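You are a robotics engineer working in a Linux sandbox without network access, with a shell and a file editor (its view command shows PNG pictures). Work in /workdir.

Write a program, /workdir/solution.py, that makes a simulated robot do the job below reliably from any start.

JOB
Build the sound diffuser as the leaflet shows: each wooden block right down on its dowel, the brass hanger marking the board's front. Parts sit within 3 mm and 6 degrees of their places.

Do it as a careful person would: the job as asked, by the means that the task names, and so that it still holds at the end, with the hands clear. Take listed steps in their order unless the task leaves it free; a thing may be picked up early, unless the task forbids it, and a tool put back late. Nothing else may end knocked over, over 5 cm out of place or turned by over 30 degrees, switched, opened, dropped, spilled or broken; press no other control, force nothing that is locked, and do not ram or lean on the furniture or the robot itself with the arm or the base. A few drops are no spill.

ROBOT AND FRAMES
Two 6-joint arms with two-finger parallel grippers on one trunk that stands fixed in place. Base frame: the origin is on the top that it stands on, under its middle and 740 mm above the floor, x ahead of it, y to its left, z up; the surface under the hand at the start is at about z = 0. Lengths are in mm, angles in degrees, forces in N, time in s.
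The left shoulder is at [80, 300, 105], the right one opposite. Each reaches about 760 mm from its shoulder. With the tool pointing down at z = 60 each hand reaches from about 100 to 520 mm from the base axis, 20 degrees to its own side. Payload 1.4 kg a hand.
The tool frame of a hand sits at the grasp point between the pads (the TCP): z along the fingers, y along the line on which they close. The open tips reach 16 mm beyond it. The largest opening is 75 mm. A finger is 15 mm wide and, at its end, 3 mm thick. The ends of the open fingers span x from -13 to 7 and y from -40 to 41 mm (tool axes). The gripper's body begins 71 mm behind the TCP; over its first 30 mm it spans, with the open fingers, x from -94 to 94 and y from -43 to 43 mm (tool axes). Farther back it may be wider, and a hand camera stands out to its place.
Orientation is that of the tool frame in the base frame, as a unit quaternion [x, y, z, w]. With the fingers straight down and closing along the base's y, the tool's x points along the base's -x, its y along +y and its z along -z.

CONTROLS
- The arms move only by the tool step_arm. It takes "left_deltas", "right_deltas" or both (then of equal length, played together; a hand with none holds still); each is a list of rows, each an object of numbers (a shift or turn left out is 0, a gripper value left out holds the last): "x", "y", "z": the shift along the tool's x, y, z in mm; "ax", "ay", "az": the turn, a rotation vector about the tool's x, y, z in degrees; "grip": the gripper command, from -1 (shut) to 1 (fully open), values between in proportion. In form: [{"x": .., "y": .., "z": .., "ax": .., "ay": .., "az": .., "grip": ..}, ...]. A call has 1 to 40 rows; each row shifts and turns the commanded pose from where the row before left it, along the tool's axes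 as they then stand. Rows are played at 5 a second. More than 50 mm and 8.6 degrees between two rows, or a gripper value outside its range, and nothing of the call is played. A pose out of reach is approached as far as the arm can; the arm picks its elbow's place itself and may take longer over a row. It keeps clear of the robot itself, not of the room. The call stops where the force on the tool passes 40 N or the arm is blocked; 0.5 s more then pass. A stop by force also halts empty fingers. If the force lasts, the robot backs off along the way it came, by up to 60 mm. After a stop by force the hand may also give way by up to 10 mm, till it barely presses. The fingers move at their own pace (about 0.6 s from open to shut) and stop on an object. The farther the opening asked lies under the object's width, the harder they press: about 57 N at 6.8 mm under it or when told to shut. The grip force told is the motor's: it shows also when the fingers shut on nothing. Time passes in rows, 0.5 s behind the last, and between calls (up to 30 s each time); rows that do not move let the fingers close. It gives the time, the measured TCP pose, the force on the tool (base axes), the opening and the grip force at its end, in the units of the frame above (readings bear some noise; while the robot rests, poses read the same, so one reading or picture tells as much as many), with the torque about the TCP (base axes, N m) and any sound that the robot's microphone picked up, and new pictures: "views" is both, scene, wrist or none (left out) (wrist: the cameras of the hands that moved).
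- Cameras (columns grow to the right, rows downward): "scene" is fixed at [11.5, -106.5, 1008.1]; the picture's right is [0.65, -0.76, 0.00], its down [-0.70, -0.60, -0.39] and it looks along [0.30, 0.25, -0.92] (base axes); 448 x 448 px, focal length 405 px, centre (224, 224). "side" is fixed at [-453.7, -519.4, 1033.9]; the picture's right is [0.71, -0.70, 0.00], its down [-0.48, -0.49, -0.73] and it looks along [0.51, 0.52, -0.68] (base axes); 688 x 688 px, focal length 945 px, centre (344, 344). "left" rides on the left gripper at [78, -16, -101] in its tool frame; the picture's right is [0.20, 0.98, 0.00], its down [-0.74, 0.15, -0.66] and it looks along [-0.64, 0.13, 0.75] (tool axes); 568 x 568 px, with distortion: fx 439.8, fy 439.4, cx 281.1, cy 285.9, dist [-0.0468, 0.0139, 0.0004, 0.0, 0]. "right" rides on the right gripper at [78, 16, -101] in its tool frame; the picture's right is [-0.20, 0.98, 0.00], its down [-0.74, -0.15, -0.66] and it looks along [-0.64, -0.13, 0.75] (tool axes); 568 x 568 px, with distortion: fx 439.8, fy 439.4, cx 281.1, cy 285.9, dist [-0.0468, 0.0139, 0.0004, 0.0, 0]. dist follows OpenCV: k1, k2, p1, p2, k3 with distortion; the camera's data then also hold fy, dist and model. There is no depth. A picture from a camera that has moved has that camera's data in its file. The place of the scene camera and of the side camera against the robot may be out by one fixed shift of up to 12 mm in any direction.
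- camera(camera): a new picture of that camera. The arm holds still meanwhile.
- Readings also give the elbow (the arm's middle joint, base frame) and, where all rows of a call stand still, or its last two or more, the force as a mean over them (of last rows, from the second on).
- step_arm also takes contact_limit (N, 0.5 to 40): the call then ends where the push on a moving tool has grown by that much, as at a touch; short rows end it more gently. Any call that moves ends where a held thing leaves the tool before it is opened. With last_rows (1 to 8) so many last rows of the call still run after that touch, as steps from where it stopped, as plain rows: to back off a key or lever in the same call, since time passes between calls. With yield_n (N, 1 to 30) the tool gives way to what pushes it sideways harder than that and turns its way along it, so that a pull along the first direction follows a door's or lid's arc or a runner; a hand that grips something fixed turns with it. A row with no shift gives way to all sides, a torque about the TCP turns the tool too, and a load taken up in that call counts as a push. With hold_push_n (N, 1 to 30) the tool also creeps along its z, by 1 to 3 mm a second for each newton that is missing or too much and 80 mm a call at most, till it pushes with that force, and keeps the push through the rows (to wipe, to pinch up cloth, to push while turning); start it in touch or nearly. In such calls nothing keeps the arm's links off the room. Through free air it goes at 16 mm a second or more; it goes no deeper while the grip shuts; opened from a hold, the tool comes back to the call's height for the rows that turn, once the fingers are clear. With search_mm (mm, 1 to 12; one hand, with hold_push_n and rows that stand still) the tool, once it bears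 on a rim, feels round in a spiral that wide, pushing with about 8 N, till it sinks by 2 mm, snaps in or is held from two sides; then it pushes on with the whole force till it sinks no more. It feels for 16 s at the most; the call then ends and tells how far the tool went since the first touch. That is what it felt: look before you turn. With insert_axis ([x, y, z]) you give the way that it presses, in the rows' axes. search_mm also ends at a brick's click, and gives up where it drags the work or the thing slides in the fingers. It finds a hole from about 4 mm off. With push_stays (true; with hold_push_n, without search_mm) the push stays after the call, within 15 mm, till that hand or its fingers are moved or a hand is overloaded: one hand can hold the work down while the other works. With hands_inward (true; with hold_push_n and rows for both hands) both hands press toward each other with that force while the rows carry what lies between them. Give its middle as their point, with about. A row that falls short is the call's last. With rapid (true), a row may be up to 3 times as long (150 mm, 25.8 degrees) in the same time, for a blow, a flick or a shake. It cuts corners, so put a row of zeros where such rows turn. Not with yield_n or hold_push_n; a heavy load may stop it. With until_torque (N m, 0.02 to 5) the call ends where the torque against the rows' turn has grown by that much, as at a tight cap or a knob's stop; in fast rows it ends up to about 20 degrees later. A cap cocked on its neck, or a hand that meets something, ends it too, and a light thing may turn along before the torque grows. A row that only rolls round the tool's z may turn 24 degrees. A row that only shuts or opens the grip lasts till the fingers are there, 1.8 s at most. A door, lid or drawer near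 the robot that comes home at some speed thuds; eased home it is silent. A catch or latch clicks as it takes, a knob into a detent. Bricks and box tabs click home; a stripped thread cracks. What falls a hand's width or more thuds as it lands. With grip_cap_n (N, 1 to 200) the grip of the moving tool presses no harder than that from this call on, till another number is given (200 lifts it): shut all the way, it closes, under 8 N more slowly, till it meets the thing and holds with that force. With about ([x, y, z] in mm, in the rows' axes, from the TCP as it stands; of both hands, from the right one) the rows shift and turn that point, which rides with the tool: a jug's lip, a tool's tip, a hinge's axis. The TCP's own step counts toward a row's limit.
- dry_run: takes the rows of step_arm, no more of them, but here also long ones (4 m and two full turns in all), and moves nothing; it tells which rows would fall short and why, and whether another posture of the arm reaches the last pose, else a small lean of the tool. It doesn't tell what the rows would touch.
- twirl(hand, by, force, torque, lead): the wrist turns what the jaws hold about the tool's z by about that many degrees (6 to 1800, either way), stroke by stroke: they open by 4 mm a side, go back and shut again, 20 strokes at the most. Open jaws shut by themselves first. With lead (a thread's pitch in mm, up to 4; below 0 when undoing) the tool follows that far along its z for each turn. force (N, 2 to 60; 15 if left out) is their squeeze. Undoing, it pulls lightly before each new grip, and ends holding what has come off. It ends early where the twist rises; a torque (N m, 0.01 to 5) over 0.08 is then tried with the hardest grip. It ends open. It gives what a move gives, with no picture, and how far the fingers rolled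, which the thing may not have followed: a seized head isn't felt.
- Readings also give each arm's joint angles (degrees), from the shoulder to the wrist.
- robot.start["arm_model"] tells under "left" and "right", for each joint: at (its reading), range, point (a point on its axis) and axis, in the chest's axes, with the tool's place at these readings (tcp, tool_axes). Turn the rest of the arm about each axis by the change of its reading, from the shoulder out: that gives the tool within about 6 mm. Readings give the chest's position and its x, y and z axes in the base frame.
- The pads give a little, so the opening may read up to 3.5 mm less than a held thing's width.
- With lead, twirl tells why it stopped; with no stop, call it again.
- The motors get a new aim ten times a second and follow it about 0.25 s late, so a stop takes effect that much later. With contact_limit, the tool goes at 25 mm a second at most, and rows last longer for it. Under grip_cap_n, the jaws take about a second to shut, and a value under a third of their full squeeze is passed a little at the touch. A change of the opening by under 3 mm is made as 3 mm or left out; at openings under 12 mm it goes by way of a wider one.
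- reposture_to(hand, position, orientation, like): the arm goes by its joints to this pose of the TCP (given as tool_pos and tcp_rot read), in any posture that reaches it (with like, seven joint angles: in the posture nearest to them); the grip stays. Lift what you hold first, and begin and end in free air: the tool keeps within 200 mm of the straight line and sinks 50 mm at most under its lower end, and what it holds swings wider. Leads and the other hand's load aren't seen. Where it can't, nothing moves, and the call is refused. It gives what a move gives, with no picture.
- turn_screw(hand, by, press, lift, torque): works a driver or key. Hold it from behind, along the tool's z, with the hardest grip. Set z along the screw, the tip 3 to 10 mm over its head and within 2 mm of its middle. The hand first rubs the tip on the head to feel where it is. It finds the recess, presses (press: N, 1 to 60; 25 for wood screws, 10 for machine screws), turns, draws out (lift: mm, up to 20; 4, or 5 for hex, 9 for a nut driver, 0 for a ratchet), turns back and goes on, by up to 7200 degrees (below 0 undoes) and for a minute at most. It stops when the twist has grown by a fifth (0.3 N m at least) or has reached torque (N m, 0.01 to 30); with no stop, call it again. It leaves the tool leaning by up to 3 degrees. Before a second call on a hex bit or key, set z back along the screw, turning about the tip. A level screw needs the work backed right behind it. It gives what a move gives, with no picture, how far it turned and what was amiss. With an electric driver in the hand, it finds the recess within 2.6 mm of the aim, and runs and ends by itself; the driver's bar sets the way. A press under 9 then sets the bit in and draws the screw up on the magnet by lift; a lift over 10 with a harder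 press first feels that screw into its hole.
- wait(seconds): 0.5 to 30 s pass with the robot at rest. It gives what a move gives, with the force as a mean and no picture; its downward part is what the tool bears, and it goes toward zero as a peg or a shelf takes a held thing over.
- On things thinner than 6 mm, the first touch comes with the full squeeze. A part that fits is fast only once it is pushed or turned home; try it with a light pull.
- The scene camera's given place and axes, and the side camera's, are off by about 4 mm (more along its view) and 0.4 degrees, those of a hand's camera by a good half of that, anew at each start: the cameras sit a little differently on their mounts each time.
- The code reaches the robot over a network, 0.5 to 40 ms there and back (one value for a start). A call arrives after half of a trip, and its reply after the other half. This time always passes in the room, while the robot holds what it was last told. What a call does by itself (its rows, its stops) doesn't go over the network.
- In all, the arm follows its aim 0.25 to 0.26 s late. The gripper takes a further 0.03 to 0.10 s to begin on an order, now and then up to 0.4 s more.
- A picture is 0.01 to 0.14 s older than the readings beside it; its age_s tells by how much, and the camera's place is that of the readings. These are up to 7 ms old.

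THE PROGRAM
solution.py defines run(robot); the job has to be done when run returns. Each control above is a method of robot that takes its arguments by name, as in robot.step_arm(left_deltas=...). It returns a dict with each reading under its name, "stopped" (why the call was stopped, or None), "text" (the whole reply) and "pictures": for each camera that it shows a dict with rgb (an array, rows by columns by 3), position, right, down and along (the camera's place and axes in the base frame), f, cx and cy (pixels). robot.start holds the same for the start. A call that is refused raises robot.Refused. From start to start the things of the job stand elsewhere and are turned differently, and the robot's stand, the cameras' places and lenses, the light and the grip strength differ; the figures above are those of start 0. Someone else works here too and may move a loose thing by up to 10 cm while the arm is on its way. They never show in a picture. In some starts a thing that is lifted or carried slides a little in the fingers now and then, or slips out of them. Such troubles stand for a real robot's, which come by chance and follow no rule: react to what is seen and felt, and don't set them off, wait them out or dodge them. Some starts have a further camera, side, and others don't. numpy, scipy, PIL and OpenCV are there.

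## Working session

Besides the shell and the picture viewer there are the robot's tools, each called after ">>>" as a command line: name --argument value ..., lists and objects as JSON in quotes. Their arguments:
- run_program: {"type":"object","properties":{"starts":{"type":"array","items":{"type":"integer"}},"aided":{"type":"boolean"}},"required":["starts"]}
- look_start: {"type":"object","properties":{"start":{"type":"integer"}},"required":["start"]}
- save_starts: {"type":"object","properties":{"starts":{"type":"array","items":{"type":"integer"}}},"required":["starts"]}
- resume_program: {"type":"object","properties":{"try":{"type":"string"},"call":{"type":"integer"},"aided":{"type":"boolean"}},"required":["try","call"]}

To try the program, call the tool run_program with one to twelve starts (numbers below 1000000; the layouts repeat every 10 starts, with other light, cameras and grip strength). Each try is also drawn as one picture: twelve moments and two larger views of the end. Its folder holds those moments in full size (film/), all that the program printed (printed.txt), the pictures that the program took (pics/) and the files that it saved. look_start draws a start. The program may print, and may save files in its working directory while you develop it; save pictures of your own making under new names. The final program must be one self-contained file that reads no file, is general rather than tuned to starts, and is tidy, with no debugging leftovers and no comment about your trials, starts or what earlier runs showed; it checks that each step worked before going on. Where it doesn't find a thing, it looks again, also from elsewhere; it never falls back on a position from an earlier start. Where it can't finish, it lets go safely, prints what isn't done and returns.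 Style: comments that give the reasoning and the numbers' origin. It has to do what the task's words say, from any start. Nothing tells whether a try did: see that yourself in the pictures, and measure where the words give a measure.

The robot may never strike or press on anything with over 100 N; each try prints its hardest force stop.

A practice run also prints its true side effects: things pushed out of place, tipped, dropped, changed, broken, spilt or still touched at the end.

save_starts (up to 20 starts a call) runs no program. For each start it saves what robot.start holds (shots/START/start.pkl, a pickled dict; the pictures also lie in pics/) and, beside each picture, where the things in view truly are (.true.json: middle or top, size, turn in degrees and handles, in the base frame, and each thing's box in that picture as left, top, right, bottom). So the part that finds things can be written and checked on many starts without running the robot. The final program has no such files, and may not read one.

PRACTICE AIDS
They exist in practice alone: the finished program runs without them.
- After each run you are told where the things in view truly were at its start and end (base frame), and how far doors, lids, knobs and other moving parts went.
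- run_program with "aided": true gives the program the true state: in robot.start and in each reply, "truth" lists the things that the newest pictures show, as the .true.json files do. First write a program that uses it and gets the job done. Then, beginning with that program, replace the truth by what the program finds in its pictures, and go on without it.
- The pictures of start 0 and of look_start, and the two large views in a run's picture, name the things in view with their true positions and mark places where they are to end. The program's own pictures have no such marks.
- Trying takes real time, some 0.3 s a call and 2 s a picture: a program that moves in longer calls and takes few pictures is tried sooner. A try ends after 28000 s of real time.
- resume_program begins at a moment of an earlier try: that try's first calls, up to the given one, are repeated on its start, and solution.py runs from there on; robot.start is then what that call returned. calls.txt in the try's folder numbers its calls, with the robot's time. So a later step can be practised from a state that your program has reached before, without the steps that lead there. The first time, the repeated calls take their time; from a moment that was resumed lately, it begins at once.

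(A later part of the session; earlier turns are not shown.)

```bash
cd /workdir/runs/006_start8; sed -E "s/stopped in row ([0-9]+) \((left|right) hand\): the force on the tool changed by as much as was asked; the commanded pose now lies on the row's line, as far along as the tool got/TOUCH\1/g; s/\{'stopped in row.*//; s/'contact_limit': /cl/" printed.txt > p.txt; sed -n 1,135p p.txt | cut -c1-190
```

```text
  #1 t2.2 l n7 [281.  398.8 154.5] F [4.8 0.7 3.3] w 75.1 0.0   
  #2 t4.2 r n7 [ 279.5 -400.1  153.2] F [ 3.4 -0.7  1.4] w 75.1 0.0   
white left 23.2 8 16 (2, 2)
  #4 t12.1 l n13 [272.4  97.4 149.6] F [-2.1  3.8 -3.1] w 75.1 0.0   
  #5 look board 0.84 jump [11.  11.7 -1.6  1.7 -0.8 -1.9] cpu 1.1
  #6 t15.4 l n8 [248.   36.4 142.4] F [0.  1.2 0.2] w 75.1 0.2   
  #7 look board 0.86 jump [ 0.1  0.7 -1.1  0.1  0.2 -0.1] cpu 0.3
  #8 t19.5 l n16 [306.5 104.4 141.2] F [ 2.2 -2.4  0.4] w 75.1 0.1   
  #9 look board 0.88 jump [ 0.6 -0.2  0.6 -0.1 -0.1  0. ] cpu 0.3
  #10 t22.0 l n8 [278.3  65.3 129.5] F [ 3.3 -2.3  1.2] w 75.1 0.0   
  #11 look board 0.85 jump [ 1.4  1.1 -0.4 -0.1 -0.   0.2] cpu 0.3
  #12 t23.3 l n1 [278.3  65.8 128.9] F [0.7 0.3 0.1] w 49.9 0.1   
  #13 t25.9 l n10 [ 243.  -113.5   65.3] F [0.1 0.5 0. ] w 49.9 0.0   
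  #14 look white 0.86 jump [ 0.8  4.3 -3.3  0.4  0.1  0.2] cpu 0.5
  #15 t27.1 l n1 [ 245.3 -119.3   62. ] F [-1.2  3.8 -1.1] w 49.9 0.1   
  #16 look white 0.85 jump [ 0.7  0.1 -0.2 -0.  -0.2  0. ] cpu 0.3
  #17 t28.6 l n2 [ 246.  -122.1   56.4] F [-0.1  0.7 -0.9] w 49.9 0.0 {cl10} TOUCH1 
the fingers met something on the way down
  #18 t34.6 l n27 [279.7 388.1 156.9] F [2.6 0.8 1.2] w 49.9 0.0   
white left 23.2 8 16 (3, 1)
  #20 t38.1 l n1 [279.6 388.  156.9] F [ 1.3 -0.2  1.1] w 49.9 0.1   
  #21 t43.7 l n25 [ 242.6 -119.    70. ] F [ 0.2 -2.1  2.3] w 49.9 0.1   
  #22 look white 0.73 jump [ 1.   1.  -0.2 -0.2  0.2 -0. ] cpu 0.5
  #23 t46.3 l n3 [ 244.6 -120.7   31.7] F [ 0.4 -1.2  0.9] w 49.9 0.1 {cl10}  
  #24 t47.1 l n1 [ 247.  -117.9   29.7] F [ 1.8 -3.   1.3] w 49.9 0.0   
  #25 t48.0 l n1 [ 247.1 -117.8   29.4] F [0.7 0.1 0.2] w 34.5 57.7   
  #26 t52.8 l n21 [245.3  50.1  73.3] F [ 0.7 -1.4  0.9] w 34.5 58.3   
  #27 look board 0.81 jump [ 0.1 -1.8  0.1  0.   0.  -0.1] cpu 0.3 load 30 0.86 [-3.7  0.3 10.9 -0.1  6.5 -0.1]
  #28 t54.1 l n1 [247.6  50.9  61.1] F [ 0.9 -1.3  0.8] w 34.5 58.4 {cl8}  
  #29 look board 0.79 jump [-0.4 -0.3  0.   0.   0.   0. ] cpu 0.4 load 30 0.85 [-3.6  0.2 10.8 -0.1  6.4 -0.1]
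    at 17.1 [ 0.4 -0.6 17.   0.2 -0.3  0.3] None
  #30 t56.2 l n2 [247.5  51.7  44.7] F [-0.4 -1.9  0.6] w 34.5 58.0 {cl8} TOUCH2 
  #31 look board 0.77 jump [-0.  -0.1 -0.6  0.1 -0.1  0.1] cpu 0.3 load 23 0.84 [-3.3  0.1 10.5 -0.1  6.7 -0.2]
    press 8 [-0.1  0.3  0.4  0.2  0.2  0. ] TOUCH2
  #32 t57.3 l n1 [247.4  51.7  44.6] F [-0.3 -0.2 -0.6] w 46.4 0.1   
  #33 t58.4 l n3 [249.5  53.5  70.5] F [ 0.  -0.9 -1.7] w 46.4 0.0   
  #34 look board 0.81 jump [ 0.1 -0.7 -0.4 -0.1 -0.  -0. ] cpu 0.3
white left 23.2 8 16 (2, 2)
  #35 t60.1 l n1 [250.4  52.7  72.2] F [-0.5  0.4  0.1] w 50.5 0.0   
  #36 t65.3 l n23 [199.1 185.9  63.6] F [-2.2  0.9  0.5] w 50.5 0.1   
  #37 look white 0.83 jump [ 1.6  0.9 -0.2 -0.1  0.  -0. ] cpu 0.2
  #38 t67.6 l n3 [200.4 180.4  28.5] F [0.  0.3 1.1] w 50.5 0.1 {cl10}  
  #39 t68.3 l n1 [199.1 183.2  26.2] F [ 1.  -1.7  0.7] w 50.5 0.1   
  #40 t69.7 l n1 [199.  183.3  26.4] F [-0.7  0.2 -0.2] w 34.5 57.8   
  #41 t72.9 l n13 [291.2  24.5  89.6] F [ 0.5 -0.7  0.7] w 34.5 58.6   
  #42 look board 0.85 jump [ 1.3  1.5  0.3 -0.   0.1  0.2] cpu 0.3 load 31 0.93 [-3.3  0.  11.8 -0.1  9.  -0.1]
  #43 t74.4 l n1 [287.4  24.6  71.4] F [ 1.6 -1.2  1.2] w 34.5 58.5 {cl8}  
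  #44 look board 0.82 jump [ 1.8  0.9 -0.4 -0.1  0.   0.1] cpu 0.4 load 31 0.94 [-3.3 -0.  11.8 -0.1  9.2 -0. ]
    at 30.054102653558605 [-0.8  1.  25.9  0.9  0.2  0.2] None
  #45 t75.5 l n1 [288.3  24.8  74.1] F [-0.2  0.2 -0.7] w 34.5 58.1 {cl8}  
  #46 look board 0.82 jump [ 1.2  0.5  0.2 -0.1 -0.1 -0. ] cpu 0.4 load 31 0.93 [-3.3 -0.  11.8 -0.1  9.1  0.1]
    at 30.054102653558605 [-0.4  0.8 28.7  0.2 -0.2 -0.4] None
  #47 t77.0 l n1 [289.4  23.8  66.2] F [ 0.4 -0.6 -0.1] w 34.5 57.6 {cl8}  
  #48 look board 0.81 jump [ 1.4  0.5  0.5 -0.1 -0.  -0. ] cpu 0.3 load 31 0.94 [-3.3 -0.  11.9 -0.1  9.1  0.1]
    at 17.1 [ 0.6 -0.9 21.2 -0.3 -0.6 -0.2] None
  #49 t78.1 l n1 [288.3  24.2  62.2] F [-1.9  2.   0.5] w 34.5 57.5 {cl8}  
  #50 look board 0.81 jump [ 1.7  0.7 -0.1 -0.2  0.   0.1] cpu 0.5 load 31 0.92 [-3.4 -0.  12.  -0.1  9.2  0.1]
    at 17.1 [-0.6 -0.5 17.1 -0.2 -0.1 -0.2] None
  #51 t80.2 l n2 [288.5  25.3  45.7] F [-1.3  0.1  0.4] w 34.5 57.3 {cl8} TOUCH2 
  #52 look board 0.78 jump [ 2.   0.8 -0.2 -0.1  0.1 -0. ] cpu 0.3 load 31 0.92 [-3.3 -0.  11.8 -0.1  9.1  0.1]
    press 8 [-0.1  1.1  0.7  0.1  0.2  0.2] TOUCH2
  #53 t81.4 l n1 [289.   25.1  45.1] F [-2.8  2.7  2.9] w 34.5 57.2 {cl15}  
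  #54 look board 0.81 jump [ 1.6  0.6  0.4 -0.1 -0.   0. ] cpu 0.4 load 31 0.94 [-3.3 -0.1 11.7 -0.1  9.1  0.2]
    press 15 [0.  0.9 0.6 0.1 0.2 0.2] None
  #55 t83.2 l n1 [288.5  25.1  45.9] F [-0.4 -0.3  0. ] w 46.4 0.0   
  #56 t84.4 l n3 [289.3  25.7  61.5] F [-2.4  1.2 -3. ] w 46.4 0.1   
  #57 look board 0.79 jump [ 1.7  0.4 -1.1 -0.1  0.  -0.1] cpu 0.4
white left 22.3 16 16 (1, 0)
  #58 t86.0 l n1 [289.   24.9  62.7] F [-0.2 -0.6 -0.4] w 50.5 0.1   
  #59 t90.8 l n21 [261.9 182.5  69.1] F [ 1.4 -0.5  0.5] w 50.5 0.1   
  #60 look white 0.77 jump [ 0.8 -0.6 -0.6 -0.1  0.   0.1] cpu 0.3
  #61 t93.3 l n3 [261.2 184.5  27. ] F [-2.1  0.9  1.9] w 50.5 0.0 {cl10}  
  #62 t94.0 l n1 [260.7 185.   26.5] F [ 1.3 -0.2  0.8] w 50.5 0.1   
  #63 t95.5 l n1 [260.5 184.5  26.6] F [ 0.8 -0.7  0.3] w 34.2 57.8   
  #64 t100.7 l n23 [322.2 103.6  73.4] F [ 0.1 -1.   1.5] w 34.2 58.0   
  #65 look board 0.80 jump [1.4 2.  0.2 0.1 0.1 0.1] cpu 0.3 load 31 0.94 [-1.  -0.1 12.3  0.5 16.6 -0.1]
  #66 t102.1 l n1 [320.   99.8  60.2] F [-3.6  2.4 -1.1] w 34.2 58.0 {cl8}  
  #67 look board 0.79 jump [ 1.4  0.8 -0.2 -0.1  0.  -0. ] cpu 0.4 load 31 0.95 [-0.8 -0.2 12.2  0.5 16.7 -0.1]
    at 17.1 [-0.4  1.3 16.3  0.2  0.1 -0.1] None
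  #68 t103.2 l n1 [320.1  99.3  59.2] F [-0.9  0.9 -0.7] w 34.2 57.8 {cl8}  
  #69 look board 0.79 jump [ 1.4  0.8 -0.9 -0.   0.   0.1] cpu 0.3 load 31 0.96 [-0.8 -0.2 12.1  0.6 16.7 -0.2]
    at 17.1 [-0.8  0.6 15.1  0.1  0.3 -0.5] None
  #70 t104.8 l n2 [319.9  98.8  58.5] F [ 1.3 -0.5  0.9] w 34.2 58.0 {cl8} TOUCH2 
  #71 look board 0.78 jump [ 1.6  1.1 -0.3 -0.1  0.   0.1] cpu 0.4 load 31 0.96 [-0.8 -0.2 12.1  0.6 16.7 -0.2]
    press 8 [-0.5  0.4 14.2  0.2  0.3  0.2] TOUCH2
  #72 t106.7 l n2 [319.1  98.4  44.8] F [0.6 0.1 7.5] w 34.2 57.8 {cl15}  
  #73 look board 0.77 jump [ 1.7  1.3 -0.1 -0.1 -0.   0. ] cpu 0.3 load 23 0.97 [-0.9 -0.1 12.2  0.6 16.6 -0.2]
    press 15 [-1.   0.4  0.9 -0.2 -0.  -0. ] None
  #74 t108.2 l n1 [319.   98.3  43.8] F [-0.7  1.  16.7] w 34.2 58.0 {cl25}  
  #75 look board 0.77 jump [ 1.8  1.   0.6 -0.2  0.   0.1] cpu 0.3 load 23 0.96 [-0.9 -0.1 12.3  0.6 16.7 -0.1]
    press 25 [-0.9  0.3  0.8 -0.1 -0.1  0.1] None
  #76 t109.8 l n1 [318.5  99.9  45.5] F [-0.3  0.2  0.2] w 46.1 0.0   
  #77 t111.0 l n3 [321.3  98.   49.1] F [-1.1  1.2 -1.8] w 46.1 0.1   
  #78 look board 0.76 jump [ 1.6 -0.1 -1.7  0.   0.2 -0.2] cpu 0.4
red left 31.6 8 26 (3, 3)
  #79 t115.2 l n1 [322.2  97.9  50.4] F [-0.3  0.  -0.2] w 50.2 0.1   
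  #80 t118.8 l n15 [121.2 -74.6  95. ] F [ 0.6 -0.5  0.8] w 50.2 0.2   
  #81 look red 0.83 jump [ 1.7  0.7  0.2 -0.1 -0.   0.2] cpu 0.3
  #82 t121.6 l n4 [125.8 -76.1  46.1] F [-0.9  3.8  0.7] w 50.2 0.0 {cl10}  
  #83 t122.4 l n1 [125.5 -74.7  40.9] F [ 0.2 -1.2  0.8] w 50.2 0.1   
  #84 t123.3 l n1 [125.5 -74.6  40.8] F [-0.4  1.7  0.2] w 33.9 57.9   
  #85 t129.1 l n26 [251.1 -20.8  94.1] F [ 1.4 -2.7  0.4] w 33.9 57.8   
  #86 look board 0.78 jump [ 0.3  0.2 -0.4  0.2 -0.1  0. ] cpu 0.3 load 34 0.91 [-4.3  0.1 11.  -0.   7.   0.1]
  #87 t130.3 l n1 [251.6 -20.6  86.7] F [ 0.4 -2.2  0.4] w 33.9 57.9 {cl8}  
  #88 look board 0.79 jump [-0.2 -0.7  0.1 -0.  -0.1  0.1] cpu 0.3 load 34 0.92 [-4.7  0.1 11.2  0.   8.3  0. ]
    at 30.10950351497633 [-0.2  0.  30.4 -0.1  1.1 -0. ] None
  #89 t131.7 l n1 [251.4 -21.1  72.4] F [ 0.4 -1.4  0.9] w 33.9 58.2 {cl8}  
  #90 look board 0.79 jump [ 0.9  0.8 -0.4  0.1  0.1  0.2] cpu 0.3 load 33 0.92 [-4.6  0.2 11.2  0.1  8.3 -0.1]
    at 17.1 [ 1.2  1.  15.8 -0.4  0.2  0.4] None
  #91 t132.8 l n1 [250.6 -22.2  74.5] F [-2.   3.3 -1.4] w 33.9 58.1 {cl8}  
  #92 look board 0.79 jump [ 0.  -0.3 -0.  -0.  -0.  -0. ] cpu 0.4 load 33 0.93 [-4.7  0.3 11.2  0.1  8.3 -0.1]
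    at 17.1 [ 0.8 -0.6 18.  -0.4 -0.2  0.1] None
  #93 t134.6 l n2 [250. -22.  56.] F [-1.3  0.7  0.9] w 33.9 58.3 {cl8}  
  #94 look board 0.77 jump [-0.5  0.2  0.  -0.   0.   0.1] cpu 0.3 load 26 0.91 [-4.1  0.1 10.7  0.2  8.6 -0.2]
    press 8 [-0.6  0.5  0.2  0.3  0.4  0. ] None
  #95 t135.9 l n1 [250.7 -22.8  55.5] F [-0.6 -0.6  0.2] w 46.1 0.0   
  #96 t137.1 l n3 [252.1 -22.7  78.4] F [ 0.4 -0.2 -1.3] w 46.1 0.1   
  #97 look board 0.79 jump [-0.6 -0.8 -0.5 -0.   0.1 -0. ] cpu 0.3
red right 30.2 16 26 (0, 1)
  #98 t143.0 l n20 [275.6 390.1 157. ] F [ 0.5 -1.  -0.7] w 46.1 0.1   
  #99 t147.2 r n18 [273.3   3.  150.1] F [-2.3 -5.8 -3. ] w 75.1 0.1   
  #100 look board 0.80 jump [15.4 -1.  -3.9 -2.9  0.6 -0.8] cpu 1.8
  #101 t151.2 r n8 [239.9  54.9 145.7] F [-1.  -5.  -3.4] w 75.1 0.0   
  #102 look board 0.80 jump [ 1.6 -0.1  0.5 -0.3  0.1 -0. ] cpu 0.4
  #103 t155.6 r n16 [301.9  -9.5 141.7] F [4.3 5.7 3. ] w 75.1 0.1   
  #104 look board 0.81 jump [-0.5  2.3  0.1 -0.2  0.1  0. ] cpu 0.4
  #105 t158.1 r n8 [276.2  23.  132.6] F [-1.1 -3.6 -1.3] w 75.1 0.0   
  #106 look board 0.82 jump [ 0.6 -0.1  1.1  0.1  0.  -0.1] cpu 0.4
  #107 t159.5 r n1 [276.1  22.9 132.7] F [-0.6 -1.3 -0.1] w 49.9 0.0   
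  #108 t162.7 r n13 [311.9 -88.1  89.5] F [2.5 1.9 2. ] w 49.9 0.1   
  #109 look red 0.82 jump [ 2.6  4.9 -0.5  0.4 -0.1  0. ] cpu 0.5
  #110 t164.0 r n1 [312.4 -97.2  75.6] F [2.9 3.6 1.1] w 49.9 0.1   
  #111 look red 0.81 jump [-0.7  0.9 -0.8  0.1 -0.1  0.1] cpu 0.3
  #112 t166.2 r n3 [311.9 -97.1  46.2] F [3.1 2.8 1.4] w 49.9 0.1 {cl10}  
  #113 t167.0 r n1 [313.8 -97.2  42.2] F [0.1 0.7 0.4] w 49.9 0.1   
```

View /workdir/runs/006_start8/film.png

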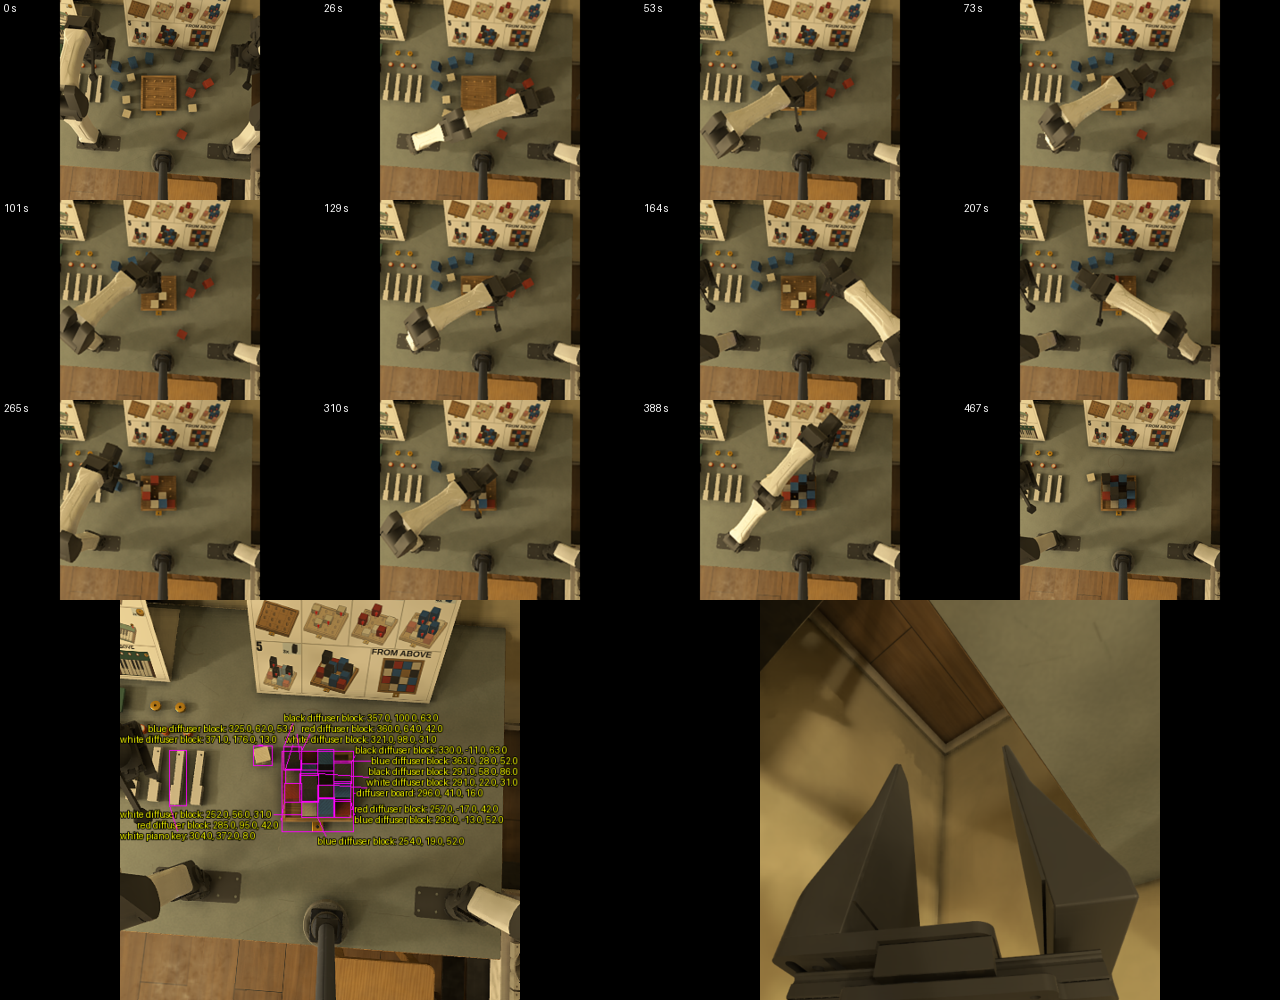

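```bash
cd /workdir/runs/006_start8; sed -n '136,$p' p.txt | sed -E 's/ cpu [0-9.]+//; s/\.[0-9]{6,}//; s/ +/ /g' | grep -v "look board" | cut -c1-150 | head -330; ls -la --time-style=full-iso look005.jpg look350.jpg printed.txt solution.py
```

```text
 #114 t168.4 r n1 [314.2 -97.4 42.2] F [0.7 0.8 2. ] w 34.2 58.0 
 #115 t174.3 r n26 [357.9 68.1 92.6] F [3.1 4.1 1.7] w 34.2 58.2 
 #117 t175.7 r n1 [357.6 68. 92.2] F [-4.8 -5.3 -2. ] w 34.2 57.7 {cl8} TOUCH1 
 at 29 [ 1.7 -5.8 29.8 -2.4 0.7 -0.3] TOUCH1
 #119 t177.1 r n1 [357.8 68.5 90.6] F [-0.7 -1.4 -0.4] w 34.2 57.5 {cl8} TOUCH1 
 at 29 [ 1.5 -4.6 28.1 -0.7 0.8 -0.3] TOUCH1
 #121 t178.4 r n1 [357.9 67.9 91.1] F [-2. -1.5 -1.4] w 34.2 57.7 {cl8} TOUCH1 
 at 29 [ 0.4 -4.4 28.6 -0.7 0.9 -0.2] TOUCH1
 #123 t179.7 r n1 [358.1 67.8 89.5] F [-3.1 -2.4 -2.3] w 34.2 58.1 {cl8} TOUCH1 
 at 29 [ 0.7 -4.6 27.2 -0.9 0.9 -0.3] TOUCH1
 #125 t181.2 r n1 [357.8 70.2 89.3] F [-0.6 -1. -0.3] w 34.2 57.9 {cl8} TOUCH1 
 at 17.1 [ 1.3 -2.3 26.7 -0.4 0.4 -0.1] TOUCH1
 #127 t182.6 r n1 [357.1 70.1 87.7] F [-1.5 -0.9 -0.5] w 34.2 57.2 {cl8} TOUCH1 
 at 17.1 [ 0.8 -2.8 24.8 -0.6 0.6 -0.1] TOUCH1
 #129 t183.9 r n1 [356.4 70.3 85.6] F [-0.4 -1.6 -1.8] w 34.2 57.6 {cl8} TOUCH1 
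 at 17.1 [ 0.6 -3. 22.8 -0.6 0.6 -0.1] TOUCH1
 #131 t185.4 r n1 [357.4 70.9 86.2] F [-1.7 -1.8 -0.9] w 34.2 57.7 {cl8} TOUCH1 
 at 17.1 [ 1.4 -2. 23.5 -0.3 0.4 -0.2] TOUCH1
 #133 t186.7 r n2 [357.6 71.4 85.8] F [-0.5 -1.2 0.3] w 34.2 57.1 {cl8} TOUCH1 
 press 8 [ 1.7 -1.4 23. -0.2 0.1 -0.2] TOUCH1
 #135 t188.8 r n3 [354.7 72.3 62.5] F [2.6 2.9 4.9] w 34.2 57.9 {cl15} 
 press 15 [-0.2 -0.6 -0.3 0.7 -0.2 -0.1] None
 #137 t190.2 r n1 [354.6 72.7 62.4] F [2.2 2.5 1.5] w 46.1 0.1 
 #138 t191.3 r n3 [355.5 72.6 86.5] F [-2.6 -3.5 -2. ] w 46.1 0.0 
red right 29.4 16 16 (2, 0)
 #140 t192.9 r n1 [354.8 71.8 84.7] F [4.2 4.7 1.2] w 50.2 0.1 
 #141 t196.3 r n14 [ 365.8 -177.3 88.4] F [3.3 2.2 1.5] w 50.2 0.0 
 #142 look red 0.82 jump [0.3 1.6 0.9 0.7 0.1 0.1]
 #143 t197.4 r n1 [ 363.8 -182.8 79.3] F [1.7 0.3 0.4] w 50.2 0.0 
 #144 look red 0.79 jump [-0. 0.1 0. 0.2 0.1 -0. ]
 #145 t199.3 r n2 [ 366.1 -183.3 52.7] F [3.5 1.3 1.4] w 50.2 0.1 {cl10} 
 #146 t200.0 r n1 [ 364.7 -183.6 50.5] F [1.4 0.5 0.8] w 50.2 0.1 
 #147 t201.5 r n1 [ 364.8 -183.9 50.4] F [ 0.8 -0.2 1.5] w 33.9 57.7 
 #148 t205.7 r n18 [272.8 102.2 110.5] F [2.1 2. 2.2] w 33.9 58.6 
 #150 t207.4 r n1 [271.2 103.9 101. ] F [-3.1 -4.6 -2.4] w 33.9 58.2 {cl8} TOUCH1 
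 at 29 [-2.6 -1.6 29. -0.6 0.5 -0.1] TOUCH1
 #152 t209.1 r n1 [270.8 106.6 100.1] F [1.6 1.2 0. ] w 33.9 57.7 {cl8} TOUCH1 
 at 29 [-1.3 0.8 27.5 0.1 0. 0.1] TOUCH1
 #154 t210.3 r n1 [270.9 105.9 101.8] F [-0.2 -0.1 0.1] w 33.9 58.2 {cl8} TOUCH1 
 at 29 [-1.6 0.6 29.7 0. 0.1 0.2] TOUCH1
 #156 t211.8 r n1 [271.3 105.6 101.8] F [-1.4 -1. 0.3] w 33.9 58.0 {cl8} TOUCH1 
 at 29 [-1.5 0.6 29.7 0. 0.1 0.2] TOUCH1
 #158 t213.3 r n1 [270.2 105.3 99. ] F [0.8 1.1 0.2] w 33.9 57.6 {cl8} TOUCH1 
 at 17.1 [-2.1 -0.4 27.1 -0.1 0.1 0.2] TOUCH1
 #160 t214.6 r n1 [271.2 104.7 98. ] F [-0.4 -0.6 -0.6] w 33.9 58.0 {cl8} TOUCH1 
 at 17.1 [-2.1 -0.5 26.2 -0.1 0.2 0.3] TOUCH1
 #162 t215.9 r n1 [271.4 105.7 97.6] F [-1. -2.2 -0.8] w 33.9 58.5 {cl8} TOUCH1 
 at 17.1 [-1.4 0.2 25.4 -0.1 0.1 0.2] TOUCH1
 #164 t217.3 r n1 [272.2 105.8 96.7] F [ 1.7 3. -0.2] w 33.9 58.5 {cl8} TOUCH1 
 at 17.1 [-0.7 0.3 24.5 -0.1 0.1 0.1] TOUCH1
 #166 t218.6 r n2 [271.1 105. 93. ] F [-0.2 -0.3 -1.5] w 33.9 58.2 {cl8} TOUCH1 
 press 8 [-1.5 -0.7 21. -0.3 0.1 0.2] TOUCH1
 #168 t221.0 r n2 [272.6 105.1 72. ] F [3.8 7.1 4. ] w 33.9 58.2 {cl15} 
 press 15 [ 0.2 -0.5 -0. 0.2 -0.3 0.2] None
 #170 t222.3 r n1 [271.6 105.6 70.1] F [-0.9 -1.7 -0.1] w 46.1 0.1 
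 #171 t223.4 r n3 [273.1 106.2 100.3] F [-3. -4.8 -3.1] w 46.1 0.2 
blue left 31.9 8 26 (3, 2)
 #173 t232.1 r n24 [ 271.3 -412. 156.3] F [ 2.4 -0.5 0.4] w 46.1 0.0 
 #174 t232.8 l n1 [275.3 390.1 156.7] F [-0.5 0.2 0.3] w 49.9 0.0 
 #175 t235.8 l n12 [436.7 167. 105.8] F [ 3.9 -0.9 1.3] w 49.9 0.1 
 #176 look blue 0.84 jump [ 0.9 -1.3 -0.9 -0.1 0. 0. ]
 #177 t237.1 l n1 [435. 168.1 94.9] F [ 2.7 -0.3 1.3] w 49.9 0.0 
 #178 look blue 0.85 jump [-0.2 -1.1 -0.3 -0.1 0. 0. ]
 #179 t239.5 l n3 [436.2 168.4 60.1] F [ 5.4 -1.6 2.1] w 49.9 0.0 {cl10} 
 #180 t240.2 l n1 [436.3 166.8 59.3] F [-4. 0.9 -1. ] w 49.9 0.0 
 #181 t241.6 l n1 [436.5 167.8 59. ] F [ 3.3 -0.3 1.6] w 34.2 58.1 
 #182 t246.8 l n23 [256.4 22. 135.9] F [ 1.3 -2. 2. ] w 34.2 57.9 
 #184 t248.0 l n1 [251.2 21.6 132.3] F [ 5.2 -5. 2.9] w 34.2 58.0 {cl8} 
 at 51 [-0.6 0.7 51.7 -0.1 -0.2 -0.2] None
 #186 t250.4 l n3 [252. 20.9 101.3] F [-0.2 -0.2 0.7] w 34.2 58.0 {cl8} 
 at 17.1 [-0.2 -0.2 21.3 -0.4 -0.3 -0.4] None
 #188 t252.4 l n2 [252. 20.6 79.6] F [0.8 0.2 3.8] w 34.2 57.4 {cl8} 
 press 8 [-0.3 0.5 0.1 -0. 0. -0.2] None
 #190 t253.8 l n1 [251.7 20.7 78.4] F [-0.5 -0.5 0.8] w 46.1 0.1 
 #191 t254.9 l n3 [252. 19.8 101.1] F [-2.2 2.8 -2.4] w 46.1 0.0 
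blue left 30.4 16 26 (0, 2)
 #193 t258.3 l n1 [251.8 19.5 101.1] F [ 0.2 0.4 -1.1] w 50.2 0.2 
 #194 t264.7 l n29 [325.4 226.8 107.8] F [ 1.9 -0.4 0.7] w 50.2 0.1 
 #195 look blue 0.88 jump [-0.1 -2.3 -0.5 0.1 0.1 0. ]
 #196 t265.8 l n1 [325. 232.5 96.9] F [ 5.3 -2.2 1.6] w 50.2 0.1 
 #197 look blue 0.85 jump [ 0.2 -1.5 -0.4 0.1 0. 0.1]
 #198 t268.2 l n3 [327.1 232.5 61.9] F [-0.4 0.6 0.6] w 50.2 0.1 {cl10} 
 #199 t268.9 l n1 [325.7 232.6 57.7] F [ 0.9 -0.6 2. ] w 50.2 0.2 
 #200 t269.8 l n1 [325.7 232.6 57.5] F [ 1.3 -0.4 0.5] w 33.9 58.3 
 #201 t277.2 l n33 [363.1 32.1 134.6] F [ 6.7 -5.5 4.1] w 34.2 58.4 
 #203 t278.6 l n1 [361.1 29.3 126.6] F [ 2.3 -1.8 0.2] w 34.2 58.2 {cl8} 
 at 50 [-0.6 0.2 49.2 0.2 0.3 0.3] None
 #205 t281.0 l n3 [361. 29.2 93.9] F [-1.2 0.4 -0.1] w 34.2 58.2 {cl8} 
 at 17.1 [-0.9 -0.2 16.9 -0.1 0. -0.3] None
 #207 t282.8 l n2 [361.3 30.2 77.2] F [ 0.4 -0.7 1.8] w 34.2 58.2 {cl8} 
 press 8 [-0.1 1. 0.5 -0. -0.3 -0.3] None
 #209 t284.4 l n1 [361.7 28.6 77.1] F [1.5 0.3 0.6] w 46.1 0.0 
 #210 t285.5 l n3 [362.4 28.7 102.5] F [-0.9 0.2 -2. ] w 46.1 0.1 
blue left 25.6 24 16 (1, 1)
 #212 t288.4 l n1 [362.5 29. 102.4] F [-0.2 -0.6 -0.2] w 50.2 0.0 
 #213 t292.2 l n16 [459.2 92.8 113.7] F [ 4.2 -2.4 3.4] w 50.2 0.0 
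 #214 look blue 0.77 jump [-0.3 -0.1 -1.1 -0.1 -0. -0. ]
 #215 t293.5 l n2 [460.1 97. 99.9] F [ 2.3 -1.4 3.6] w 50.2 0.1 
 #216 look blue 0.81 jump [-0.2 0.4 -0.3 0. -0.1 -0.1]
 #217 t295.6 l n3 [461.5 96.2 70.4] F [-1.7 0.7 1.2] w 50.2 0.1 {cl10} 
 #218 t296.4 l n1 [460.3 97. 68.1] F [ 2. -1.1 0.7] w 50.2 0.1 
 #219 t297.8 l n1 [460.4 97.4 67.8] F [-0.4 0.5 -0.2] w 33.9 58.0 
 #220 t300.4 l n10 [319.6 57.1 164.3] F [ 1.5 -0.9 0.3] w 33.9 58.0 
 #222 t301.6 l n1 [318.2 58.8 160.3] F [ 4. -3.8 3.2] w 33.9 57.9 {cl8} 
 at 71 [-0.1 0.5 73.1 0. -0.1 0.1] None
 #224 t304.7 l n4 [318.8 56.2 107.6] F [0.6 0.1 0.9] w 33.9 57.9 {cl8} 
 at 17.1 [ 1. -2.2 21.2 -0.6 -0.6 0. ] None
 #226 t306.1 l n1 [318.5 57.5 103.2] F [-2. 2. -1.3] w 33.9 57.7 {cl8} 
 at 17.1 [ 0.1 -0.9 16.6 -0.2 -0.3 -0.3] None
 #228 t308.3 l n2 [319.3 58.6 86.5] F [-4. 2.3 -1.1] w 33.9 58.3 {cl8} TOUCH2 
 press 8 [-0.1 0.3 0.3 -0. -0.3 -0.3] TOUCH2
 #230 t309.9 l n1 [319.2 58.5 86.4] F [-1.2 1.1 0.4] w 46.1 0.1 
 #231 t311.0 l n3 [318.9 58.6 111.1] F [ 0.5 0. -1. ] w 46.1 0.0 
blue left 23.1 8 36 (2, 3)
 #233 t313.4 l n1 [319.4 59. 113. ] F [ 0.2 -0.1 -0.6] w 49.9 0.0 
 #234 t317.0 l n15 [416.7 241.1 108.2] F [ 5. -0.3 2.8] w 49.9 0.0 
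 #235 look blue 0.89 jump [ 0.6 -1.2 0.2 0.1 -0.1 0.1]
 #236 t320.3 l n5 [415.7 245.3 48.4] F [-0.9 0. 0.7] w 49.9 0.1 {cl10} 
 #237 t321.0 l n1 [415.3 243. 45.5] F [-5.3 0.9 -0.3] w 49.9 0.0 
 #238 t322.5 l n1 [415.8 241.9 45.7] F [-1.2 0.5 0.2] w 34.2 57.6 
 #239 t326.7 l n18 [292.3 -16. 150.2] F [ 3.2 -4.5 2.3] w 34.2 57.8 
 #241 t328.1 l n1 [291.4 -15.3 147.9] F [-0.4 0.3 -2. ] w 34.2 58.0 {cl8} TOUCH1 
 at 71 [ 1.3 1.5 80.3 -0. 0.2 0.3] TOUCH1
 #243 t329.5 l n1 [290.8 -15.7 147.1] F [-0.6 1. -0.5] w 34.2 58.1 {cl8} TOUCH1 
 at 71 [ 0.8 1.3 79.7 0. 0.2 0.3] TOUCH1
 #245 t330.9 l n1 [291.1 -16.2 144.6] F [-0.3 1.3 -1. ] w 34.2 58.4 {cl8} TOUCH1 
 at 71 [ 1. 1.1 77.2 0.1 0.3 0.3] TOUCH1
 #247 t332.2 l n1 [290.7 -16.7 144.1] F [-0.8 1.7 -1.5] w 34.2 58.4 {cl8} TOUCH1 
 at 71 [ 0.6 0.5 76.6 0.1 0.2 0.2] TOUCH1
 #249 t333.6 l n5 [290.1 -17.5 142.3] F [-1.7 4.1 -1.2] w 34.2 58.3 {cl8} TOUCH2 
 at 17.1 [ 0.5 0.4 75.1 0.2 0.2 0.3] TOUCH2
 #251 t335.0 l n6 [290.4 -17.8 141.9] F [-1.5 0.9 -0.8] w 34.2 58.1 {cl8} TOUCH2 
 press 8 [ 0.7 -0.4 74.3 0.1 0.2 0.3] TOUCH2
 #253 t339.2 l n6 [288.6 -18.1 67.2] F [ 1.8 -1.4 6.1] w 34.2 58.1 {cl15} 
 press 15 [ 0.1 0.7 -0.4 -0.2 -0.2 -0. ] None
 #255 t341.0 l n1 [288.4 -17.7 67.7] F [ 0.2 0.7 -0.2] w 46.1 0.0 
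 #256 t342.3 l n3 [289.1 -18. 86.3] F [-4.4 6.2 -3.2] w 46.1 0.1 
black right 28.8 16 26 (1, 3)
 #258 t348.6 l n19 [271.3 387.1 156.9] F [1.7 0.6 1.8] w 46.1 0.2 
 #259 t349.6 r n1 [ 270.2 -412.3 156. ] F [0. 0.3 0.4] w 49.9 0.0 
 #260 t353.3 r n16 [ 448.2 -164.5 126.8] F [ 2.7 -0.7 1.6] w 49.9 0.0 
 #261 look black 0.76 jump [ 1.5 0.4 0.1 0.2 0.1 -0.2]
 #262 t356.1 r n4 [ 448.5 -158.6 84.6] F [6.5 1.5 2.7] w 49.9 0.0 {cl10} 
 #263 t356.8 r n1 [ 448.7 -160.6 82.4] F [0.4 0.8 0.1] w 49.9 0.1 
 #264 t358.2 r n1 [ 448.7 -160.9 82.8] F [-0.2 0.7 0.4] w 34.5 57.9 
 #265 t361.9 r n15 [320.9 -3.4 181.5] F [2.2 1.5 1.2] w 34.2 57.7 
 #267 t363.7 r n1 [320.8 -3.2 174.7] F [0.7 1.4 0.2] w 34.2 57.7 {cl8} TOUCH1 
 at 72 [-1.6 -0.8 71.6 -0.1 -0.7 0.2] TOUCH1
 #269 t365.0 r n1 [320.7 -4.2 173.3] F [1.1 1.4 0.2] w 34.2 57.7 {cl8} TOUCH1 
 at 72 [-2.4 -1.1 70. -0.2 -0.4 0.3] TOUCH1
 #271 t366.4 r n1 [320.1 -4.5 171.4] F [2.5 3.4 1.8] w 34.2 57.7 {cl8} TOUCH1 
 at 72 [-3.1 -2.5 68. -0.6 0.8 0.2] TOUCH1
 #273 t367.5 r n1 [321.5 -4.5 172.9] F [ 0.3 -0.3 -0.3] w 34.2 58.2 {cl8} 
 at 72 [-1.4 -1.8 69.7 -0.3 -0.3 0.2] None
 #275 t368.8 r n4 [322. -3. 171.9] F [-1.6 -3.2 -3.5] w 34.2 57.8 {cl8} TOUCH1 
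 at 17.1 [-0.1 -0.3 68.8 -0.1 -0.7 0.1] TOUCH1
 #277 t370.1 r n5 [322.6 -3.9 166. ] F [-0.6 1.2 -1.6] w 34.2 57.6 {cl8} TOUCH1 
 press 8 [-0.6 -0.5 62.5 -0.1 0.6 0.2] TOUCH1
 #279 t373.9 r n5 [321.7 -1.5 102.5] F [3.5 4.2 6.9] w 34.2 58.4 {cl15} 
 press 15 [ 0.2 1. 0.3 0.7 -1.4 -0.1] None
 #281 t375.3 r n1 [321.9 -1.6 102.5] F [1. 0.6 2.1] w 46.4 0.1 
 #282 t376.4 r n3 [321.3 -1.7 126.5] F [ 0.5 0.1 -1.2] w 46.4 0.0 
black left 27.4 24 26 (0, 0)
 #284 t382.1 r n19 [ 273.3 -411.6 160. ] F [ 4.3 -2.6 2.2] w 46.4 0.0 
 #285 t383.3 l n1 [271. 387.3 156.7] F [-0.2 0. -0.4] w 50.2 0.0 
 #286 t388.1 l n21 [471.3 -28.4 123. ] F [-1.8 1.9 -0.8] w 50.2 0.0 
 #287 look black 0.86 jump [-0.4 0.3 -0.9 -0.1 0.1 -0.1]
 #288 t389.2 l n1 [474.4 -30. 114.3] F [-2. 1.5 1. ] w 50.2 0.1 
 #289 look black 0.88 jump [ 0.2 0.3 -0.8 -0.1 0. 0. ]
 #290 t390.3 l n1 [475. -32.5 115.6] F [ 2.2 -0.5 -1.1] w 50.2 0.0 
 #291 look black 0.87 jump [ 0.1 0.7 -1.2 -0.1 -0. 0.2]
 #292 t391.6 l n1 [475.5 -32. 115.3] F [-0.2 0.3 0.2] w 50.2 0.0 
 #293 t393.4 l n3 [483.7 -42.2 88. ] F [-0.4 0.7 1.1] w 50.2 0.0 {cl10} 
 #294 t394.2 l n1 [483.2 -41.1 72.1] F [ 7.8 -6.6 0.4] w 50.2 0.1 
 #295 t395.6 l n1 [484.2 -41.6 78. ] F [0.5 0. 0.1] w 34.2 57.5 
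 #296 t399.7 l n17 [357.6 106.2 169.6] F [ 2.1 -1.4 1.3] w 34.2 58.3 
 #298 t401.0 l n1 [356.5 103. 165.3] F [-3.1 1.4 -1.7] w 34.2 58.2 {cl8} 
 at 72 [-0.7 2.3 73.2 3. 0.5 0.1] None
 #300 t402.3 l n1 [357.1 104.6 163.8] F [ 2. -0.9 1.7] w 34.2 56.9 {cl8} 
 at 72 [-0.5 -1. 72.3 -0.6 0.5 0.1] None
 #302 t403.4 l n1 [356.8 104.6 164. ] F [ 4.2 -1. 2.6] w 34.2 57.7 {cl8} 
 at 72 [ 0.5 -0.9 72.9 -1.1 -0.2 -0.2] None
 #304 t404.7 l n1 [356.4 104.6 164.4] F [-1.9 1.5 -1.5] w 34.2 58.2 {cl8} 
 at 72 [ 0.5 0.9 73.6 -0.3 -0.5 -0.2] None
 #306 t407.2 l n4 [353.9 104.9 135.1] F [ 0. 0.2 -1.4] w 34.2 57.7 {cl8} TOUCH3 
 at 17.1 [-2. 0.3 43.5 0.2 -0. -0.2] TOUCH3
 #308 t408.7 l n2 [352.5 104.7 134.5] F [-4.4 2.7 -2.1] w 34.2 57.8 {cl8} TOUCH1 
 at 17.1 [-2.9 -0. 43.1 -0.2 0.1 -0.3] TOUCH1
 #310 t410.3 l n2 [351.8 107. 135.1] F [ 0.1 -0.3 -0.2] w 34.2 57.5 {cl8} TOUCH2 
 at 17.1 [-4.5 0.9 43.9 -0.8 0.2 -0.1] TOUCH2
 #312 t411.9 l n2 [350.6 106.3 135.2] F [-3.7 1.5 -2.4] w 34.2 57.9 {cl8} TOUCH1 
 at 17.1 [-5. 0.6 43.7 -0.9 0.2 -0.1] TOUCH1
 #314 t413.4 l n4 [350.6 106.7 135. ] F [1.2 0.2 0.8] w 34.2 58.4 {cl8} TOUCH2 
 press 8 [-5.2 0.9 43.9 -1.4 0.2 -0.1] TOUCH2
 #316 t415.4 l n4 [349.8 108.1 131.3] F [ 0.3 0.3 -0.7] w 34.2 57.8 {cl15} TOUCH2 
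 press 15 [-5.2 -0.2 42.5 -4.5 -0.8 0.2] TOUCH2
 #318 t418.5 l n4 [355.5 102.8 88.6] F [-0.8 1.4 7.5] w 34.2 57.9 {cl25} 
 press 25 [-0.2 0.9 -0. -0.1 -0.1 0.1] None
 #320 t420.7 l n1 [355.5 103.4 89.6] F [ 0. 0.1 -0.4] w 46.1 0.0 
 #321 t421.8 l n3 [360.5 100.2 108.3] F [-1.9 1. -1.4] w 46.1 0.0 
black right 25.3 24 16 (2, 1)
 #323 t427.5 l n21 [272.7 387.5 159.2] F [ 1.2 -0.1 0.3] w 46.1 0.0 
 #324 t428.8 r n1 [ 272.6 -411.9 159.7] F [ 0.3 0.1 -0.4] w 50.2 0.1 
 #325 t432.9 r n18 [ 388.5 -102.3 133.1] F [ 0.5 -0.7 1.3] w 50.2 0.1 
 #326 look black 0.78 jump [ 0.7 0.9 0.2 0. 0.1 -0.1]
 #327 t435.6 r n3 [ 387.3 -102.4 95.4] F [-1.9 -0.2 -1.1] w 50.2 0.0 {cl10} 
 #328 t436.3 r n1 [ 387. -101.2 94.9] F [0.6 0.5 1. ] w 50.2 0.0 
 #329 t437.7 r n1 [ 386.6 -100.6 92.2] F [-0.1 0.1 -0.6] w 34.2 57.6 
 #330 t442.0 r n18 [277.3 65.2 194.7] F [-4.1 -7.8 -6.5] w 34.2 58.0 
 #332 t443.4 r n1 [276.9 66.1 193.1] F [ 0.8 -2. -0.4] w 34.2 57.5 {cl8} TOUCH1 
 at 72 [-2.8 -1.1 80.4 -0. 1.4 -0.3] TOUCH1
 #334 t444.9 r n1 [277.2 65.4 191.1] F [1.1 0.9 0.1] w 34.2 57.9 {cl8} TOUCH1 
 at 72 [-1.5 -2.6 78.2 -0.3 1.2 -0.2] TOUCH1
 #336 t446.4 r n1 [277. 65.5 188.1] F [ 0.5 0.2 -0.8] w 34.2 57.9 {cl8} TOUCH1 
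 at 72 [-2. -2.5 75.1 -0.5 1.1 -0.3] TOUCH1
 #338 t447.9 r n1 [276.9 66.4 185.3] F [ 0.5 0.7 -0.6] w 34.2 57.9 {cl8} TOUCH1 
 at 72 [-1.3 -1.7 71.8 -0.4 0.7 -0.1] TOUCH1
 #340 t449.3 r n4 [276.5 67.4 184.2] F [0.5 1.1 0.2] w 34.2 58.4 {cl8} TOUCH1 
 at 17.1 [-0.7 -0.2 70.8 0. -0.5 -0.3] TOUCH1
 #342 t450.8 r n6 [277. 66.4 183.2] F [-0.7 0.4 1.5] w 34.2 57.5 {cl8} TOUCH2 
 press 8 [ 0.4 -0.7 67.8 0.2 -1. -0.2] TOUCH2
 #344 t453.4 r n6 [273.6 59.2 184.9] F [-0.8 -2.2 -1. ] w 34.2 57.9 {cl15} TOUCH3 
 press 15 [-0.7 -3.9 69.4 2.6 -2.5 0.2] TOUCH3
 #346 t457.4 r n6 [271.1 54.4 181.5] F [1.3 4. 2.3] w 34.2 57.7 {cl25} TOUCH5 
 press 25 [-1.4 -6.9 66.1 3.6 -4. 1.2] TOUCH5
 #348 t458.8 r n1 [272.1 58.2 179.4] F [-2.6 -6. -3.7] w 46.1 0.2 
 #349 t459.9 r n3 [273.2 59.1 208.9] F [-2.8 -5. -4.5] w 46.1 0.0 
 #351 t462.3 l n1 [271.1 386.5 156. ] F [2. 2.2 2.6] w 46.1 0.1 
 #352 t467.1 r n21 [ 269.1 -411.8 156.9] F [ 2.5 -0.7 0.2] w 46.1 0.1 
-rw-r--r-- 1 agent agent 118997 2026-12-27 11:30:15.824496601 +0000 look005.jpg
-rw-r--r-- 1 agent agent 101459 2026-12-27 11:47:23.047828196 +0000 look350.jpg
-rw-r--r-- 1 agent agent  58476 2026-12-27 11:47:29.651554347 +0000 printed.txt
-rw-r--r-- 1 agent agent  62053 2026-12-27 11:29:49.852086811 +0000 solution.py
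```

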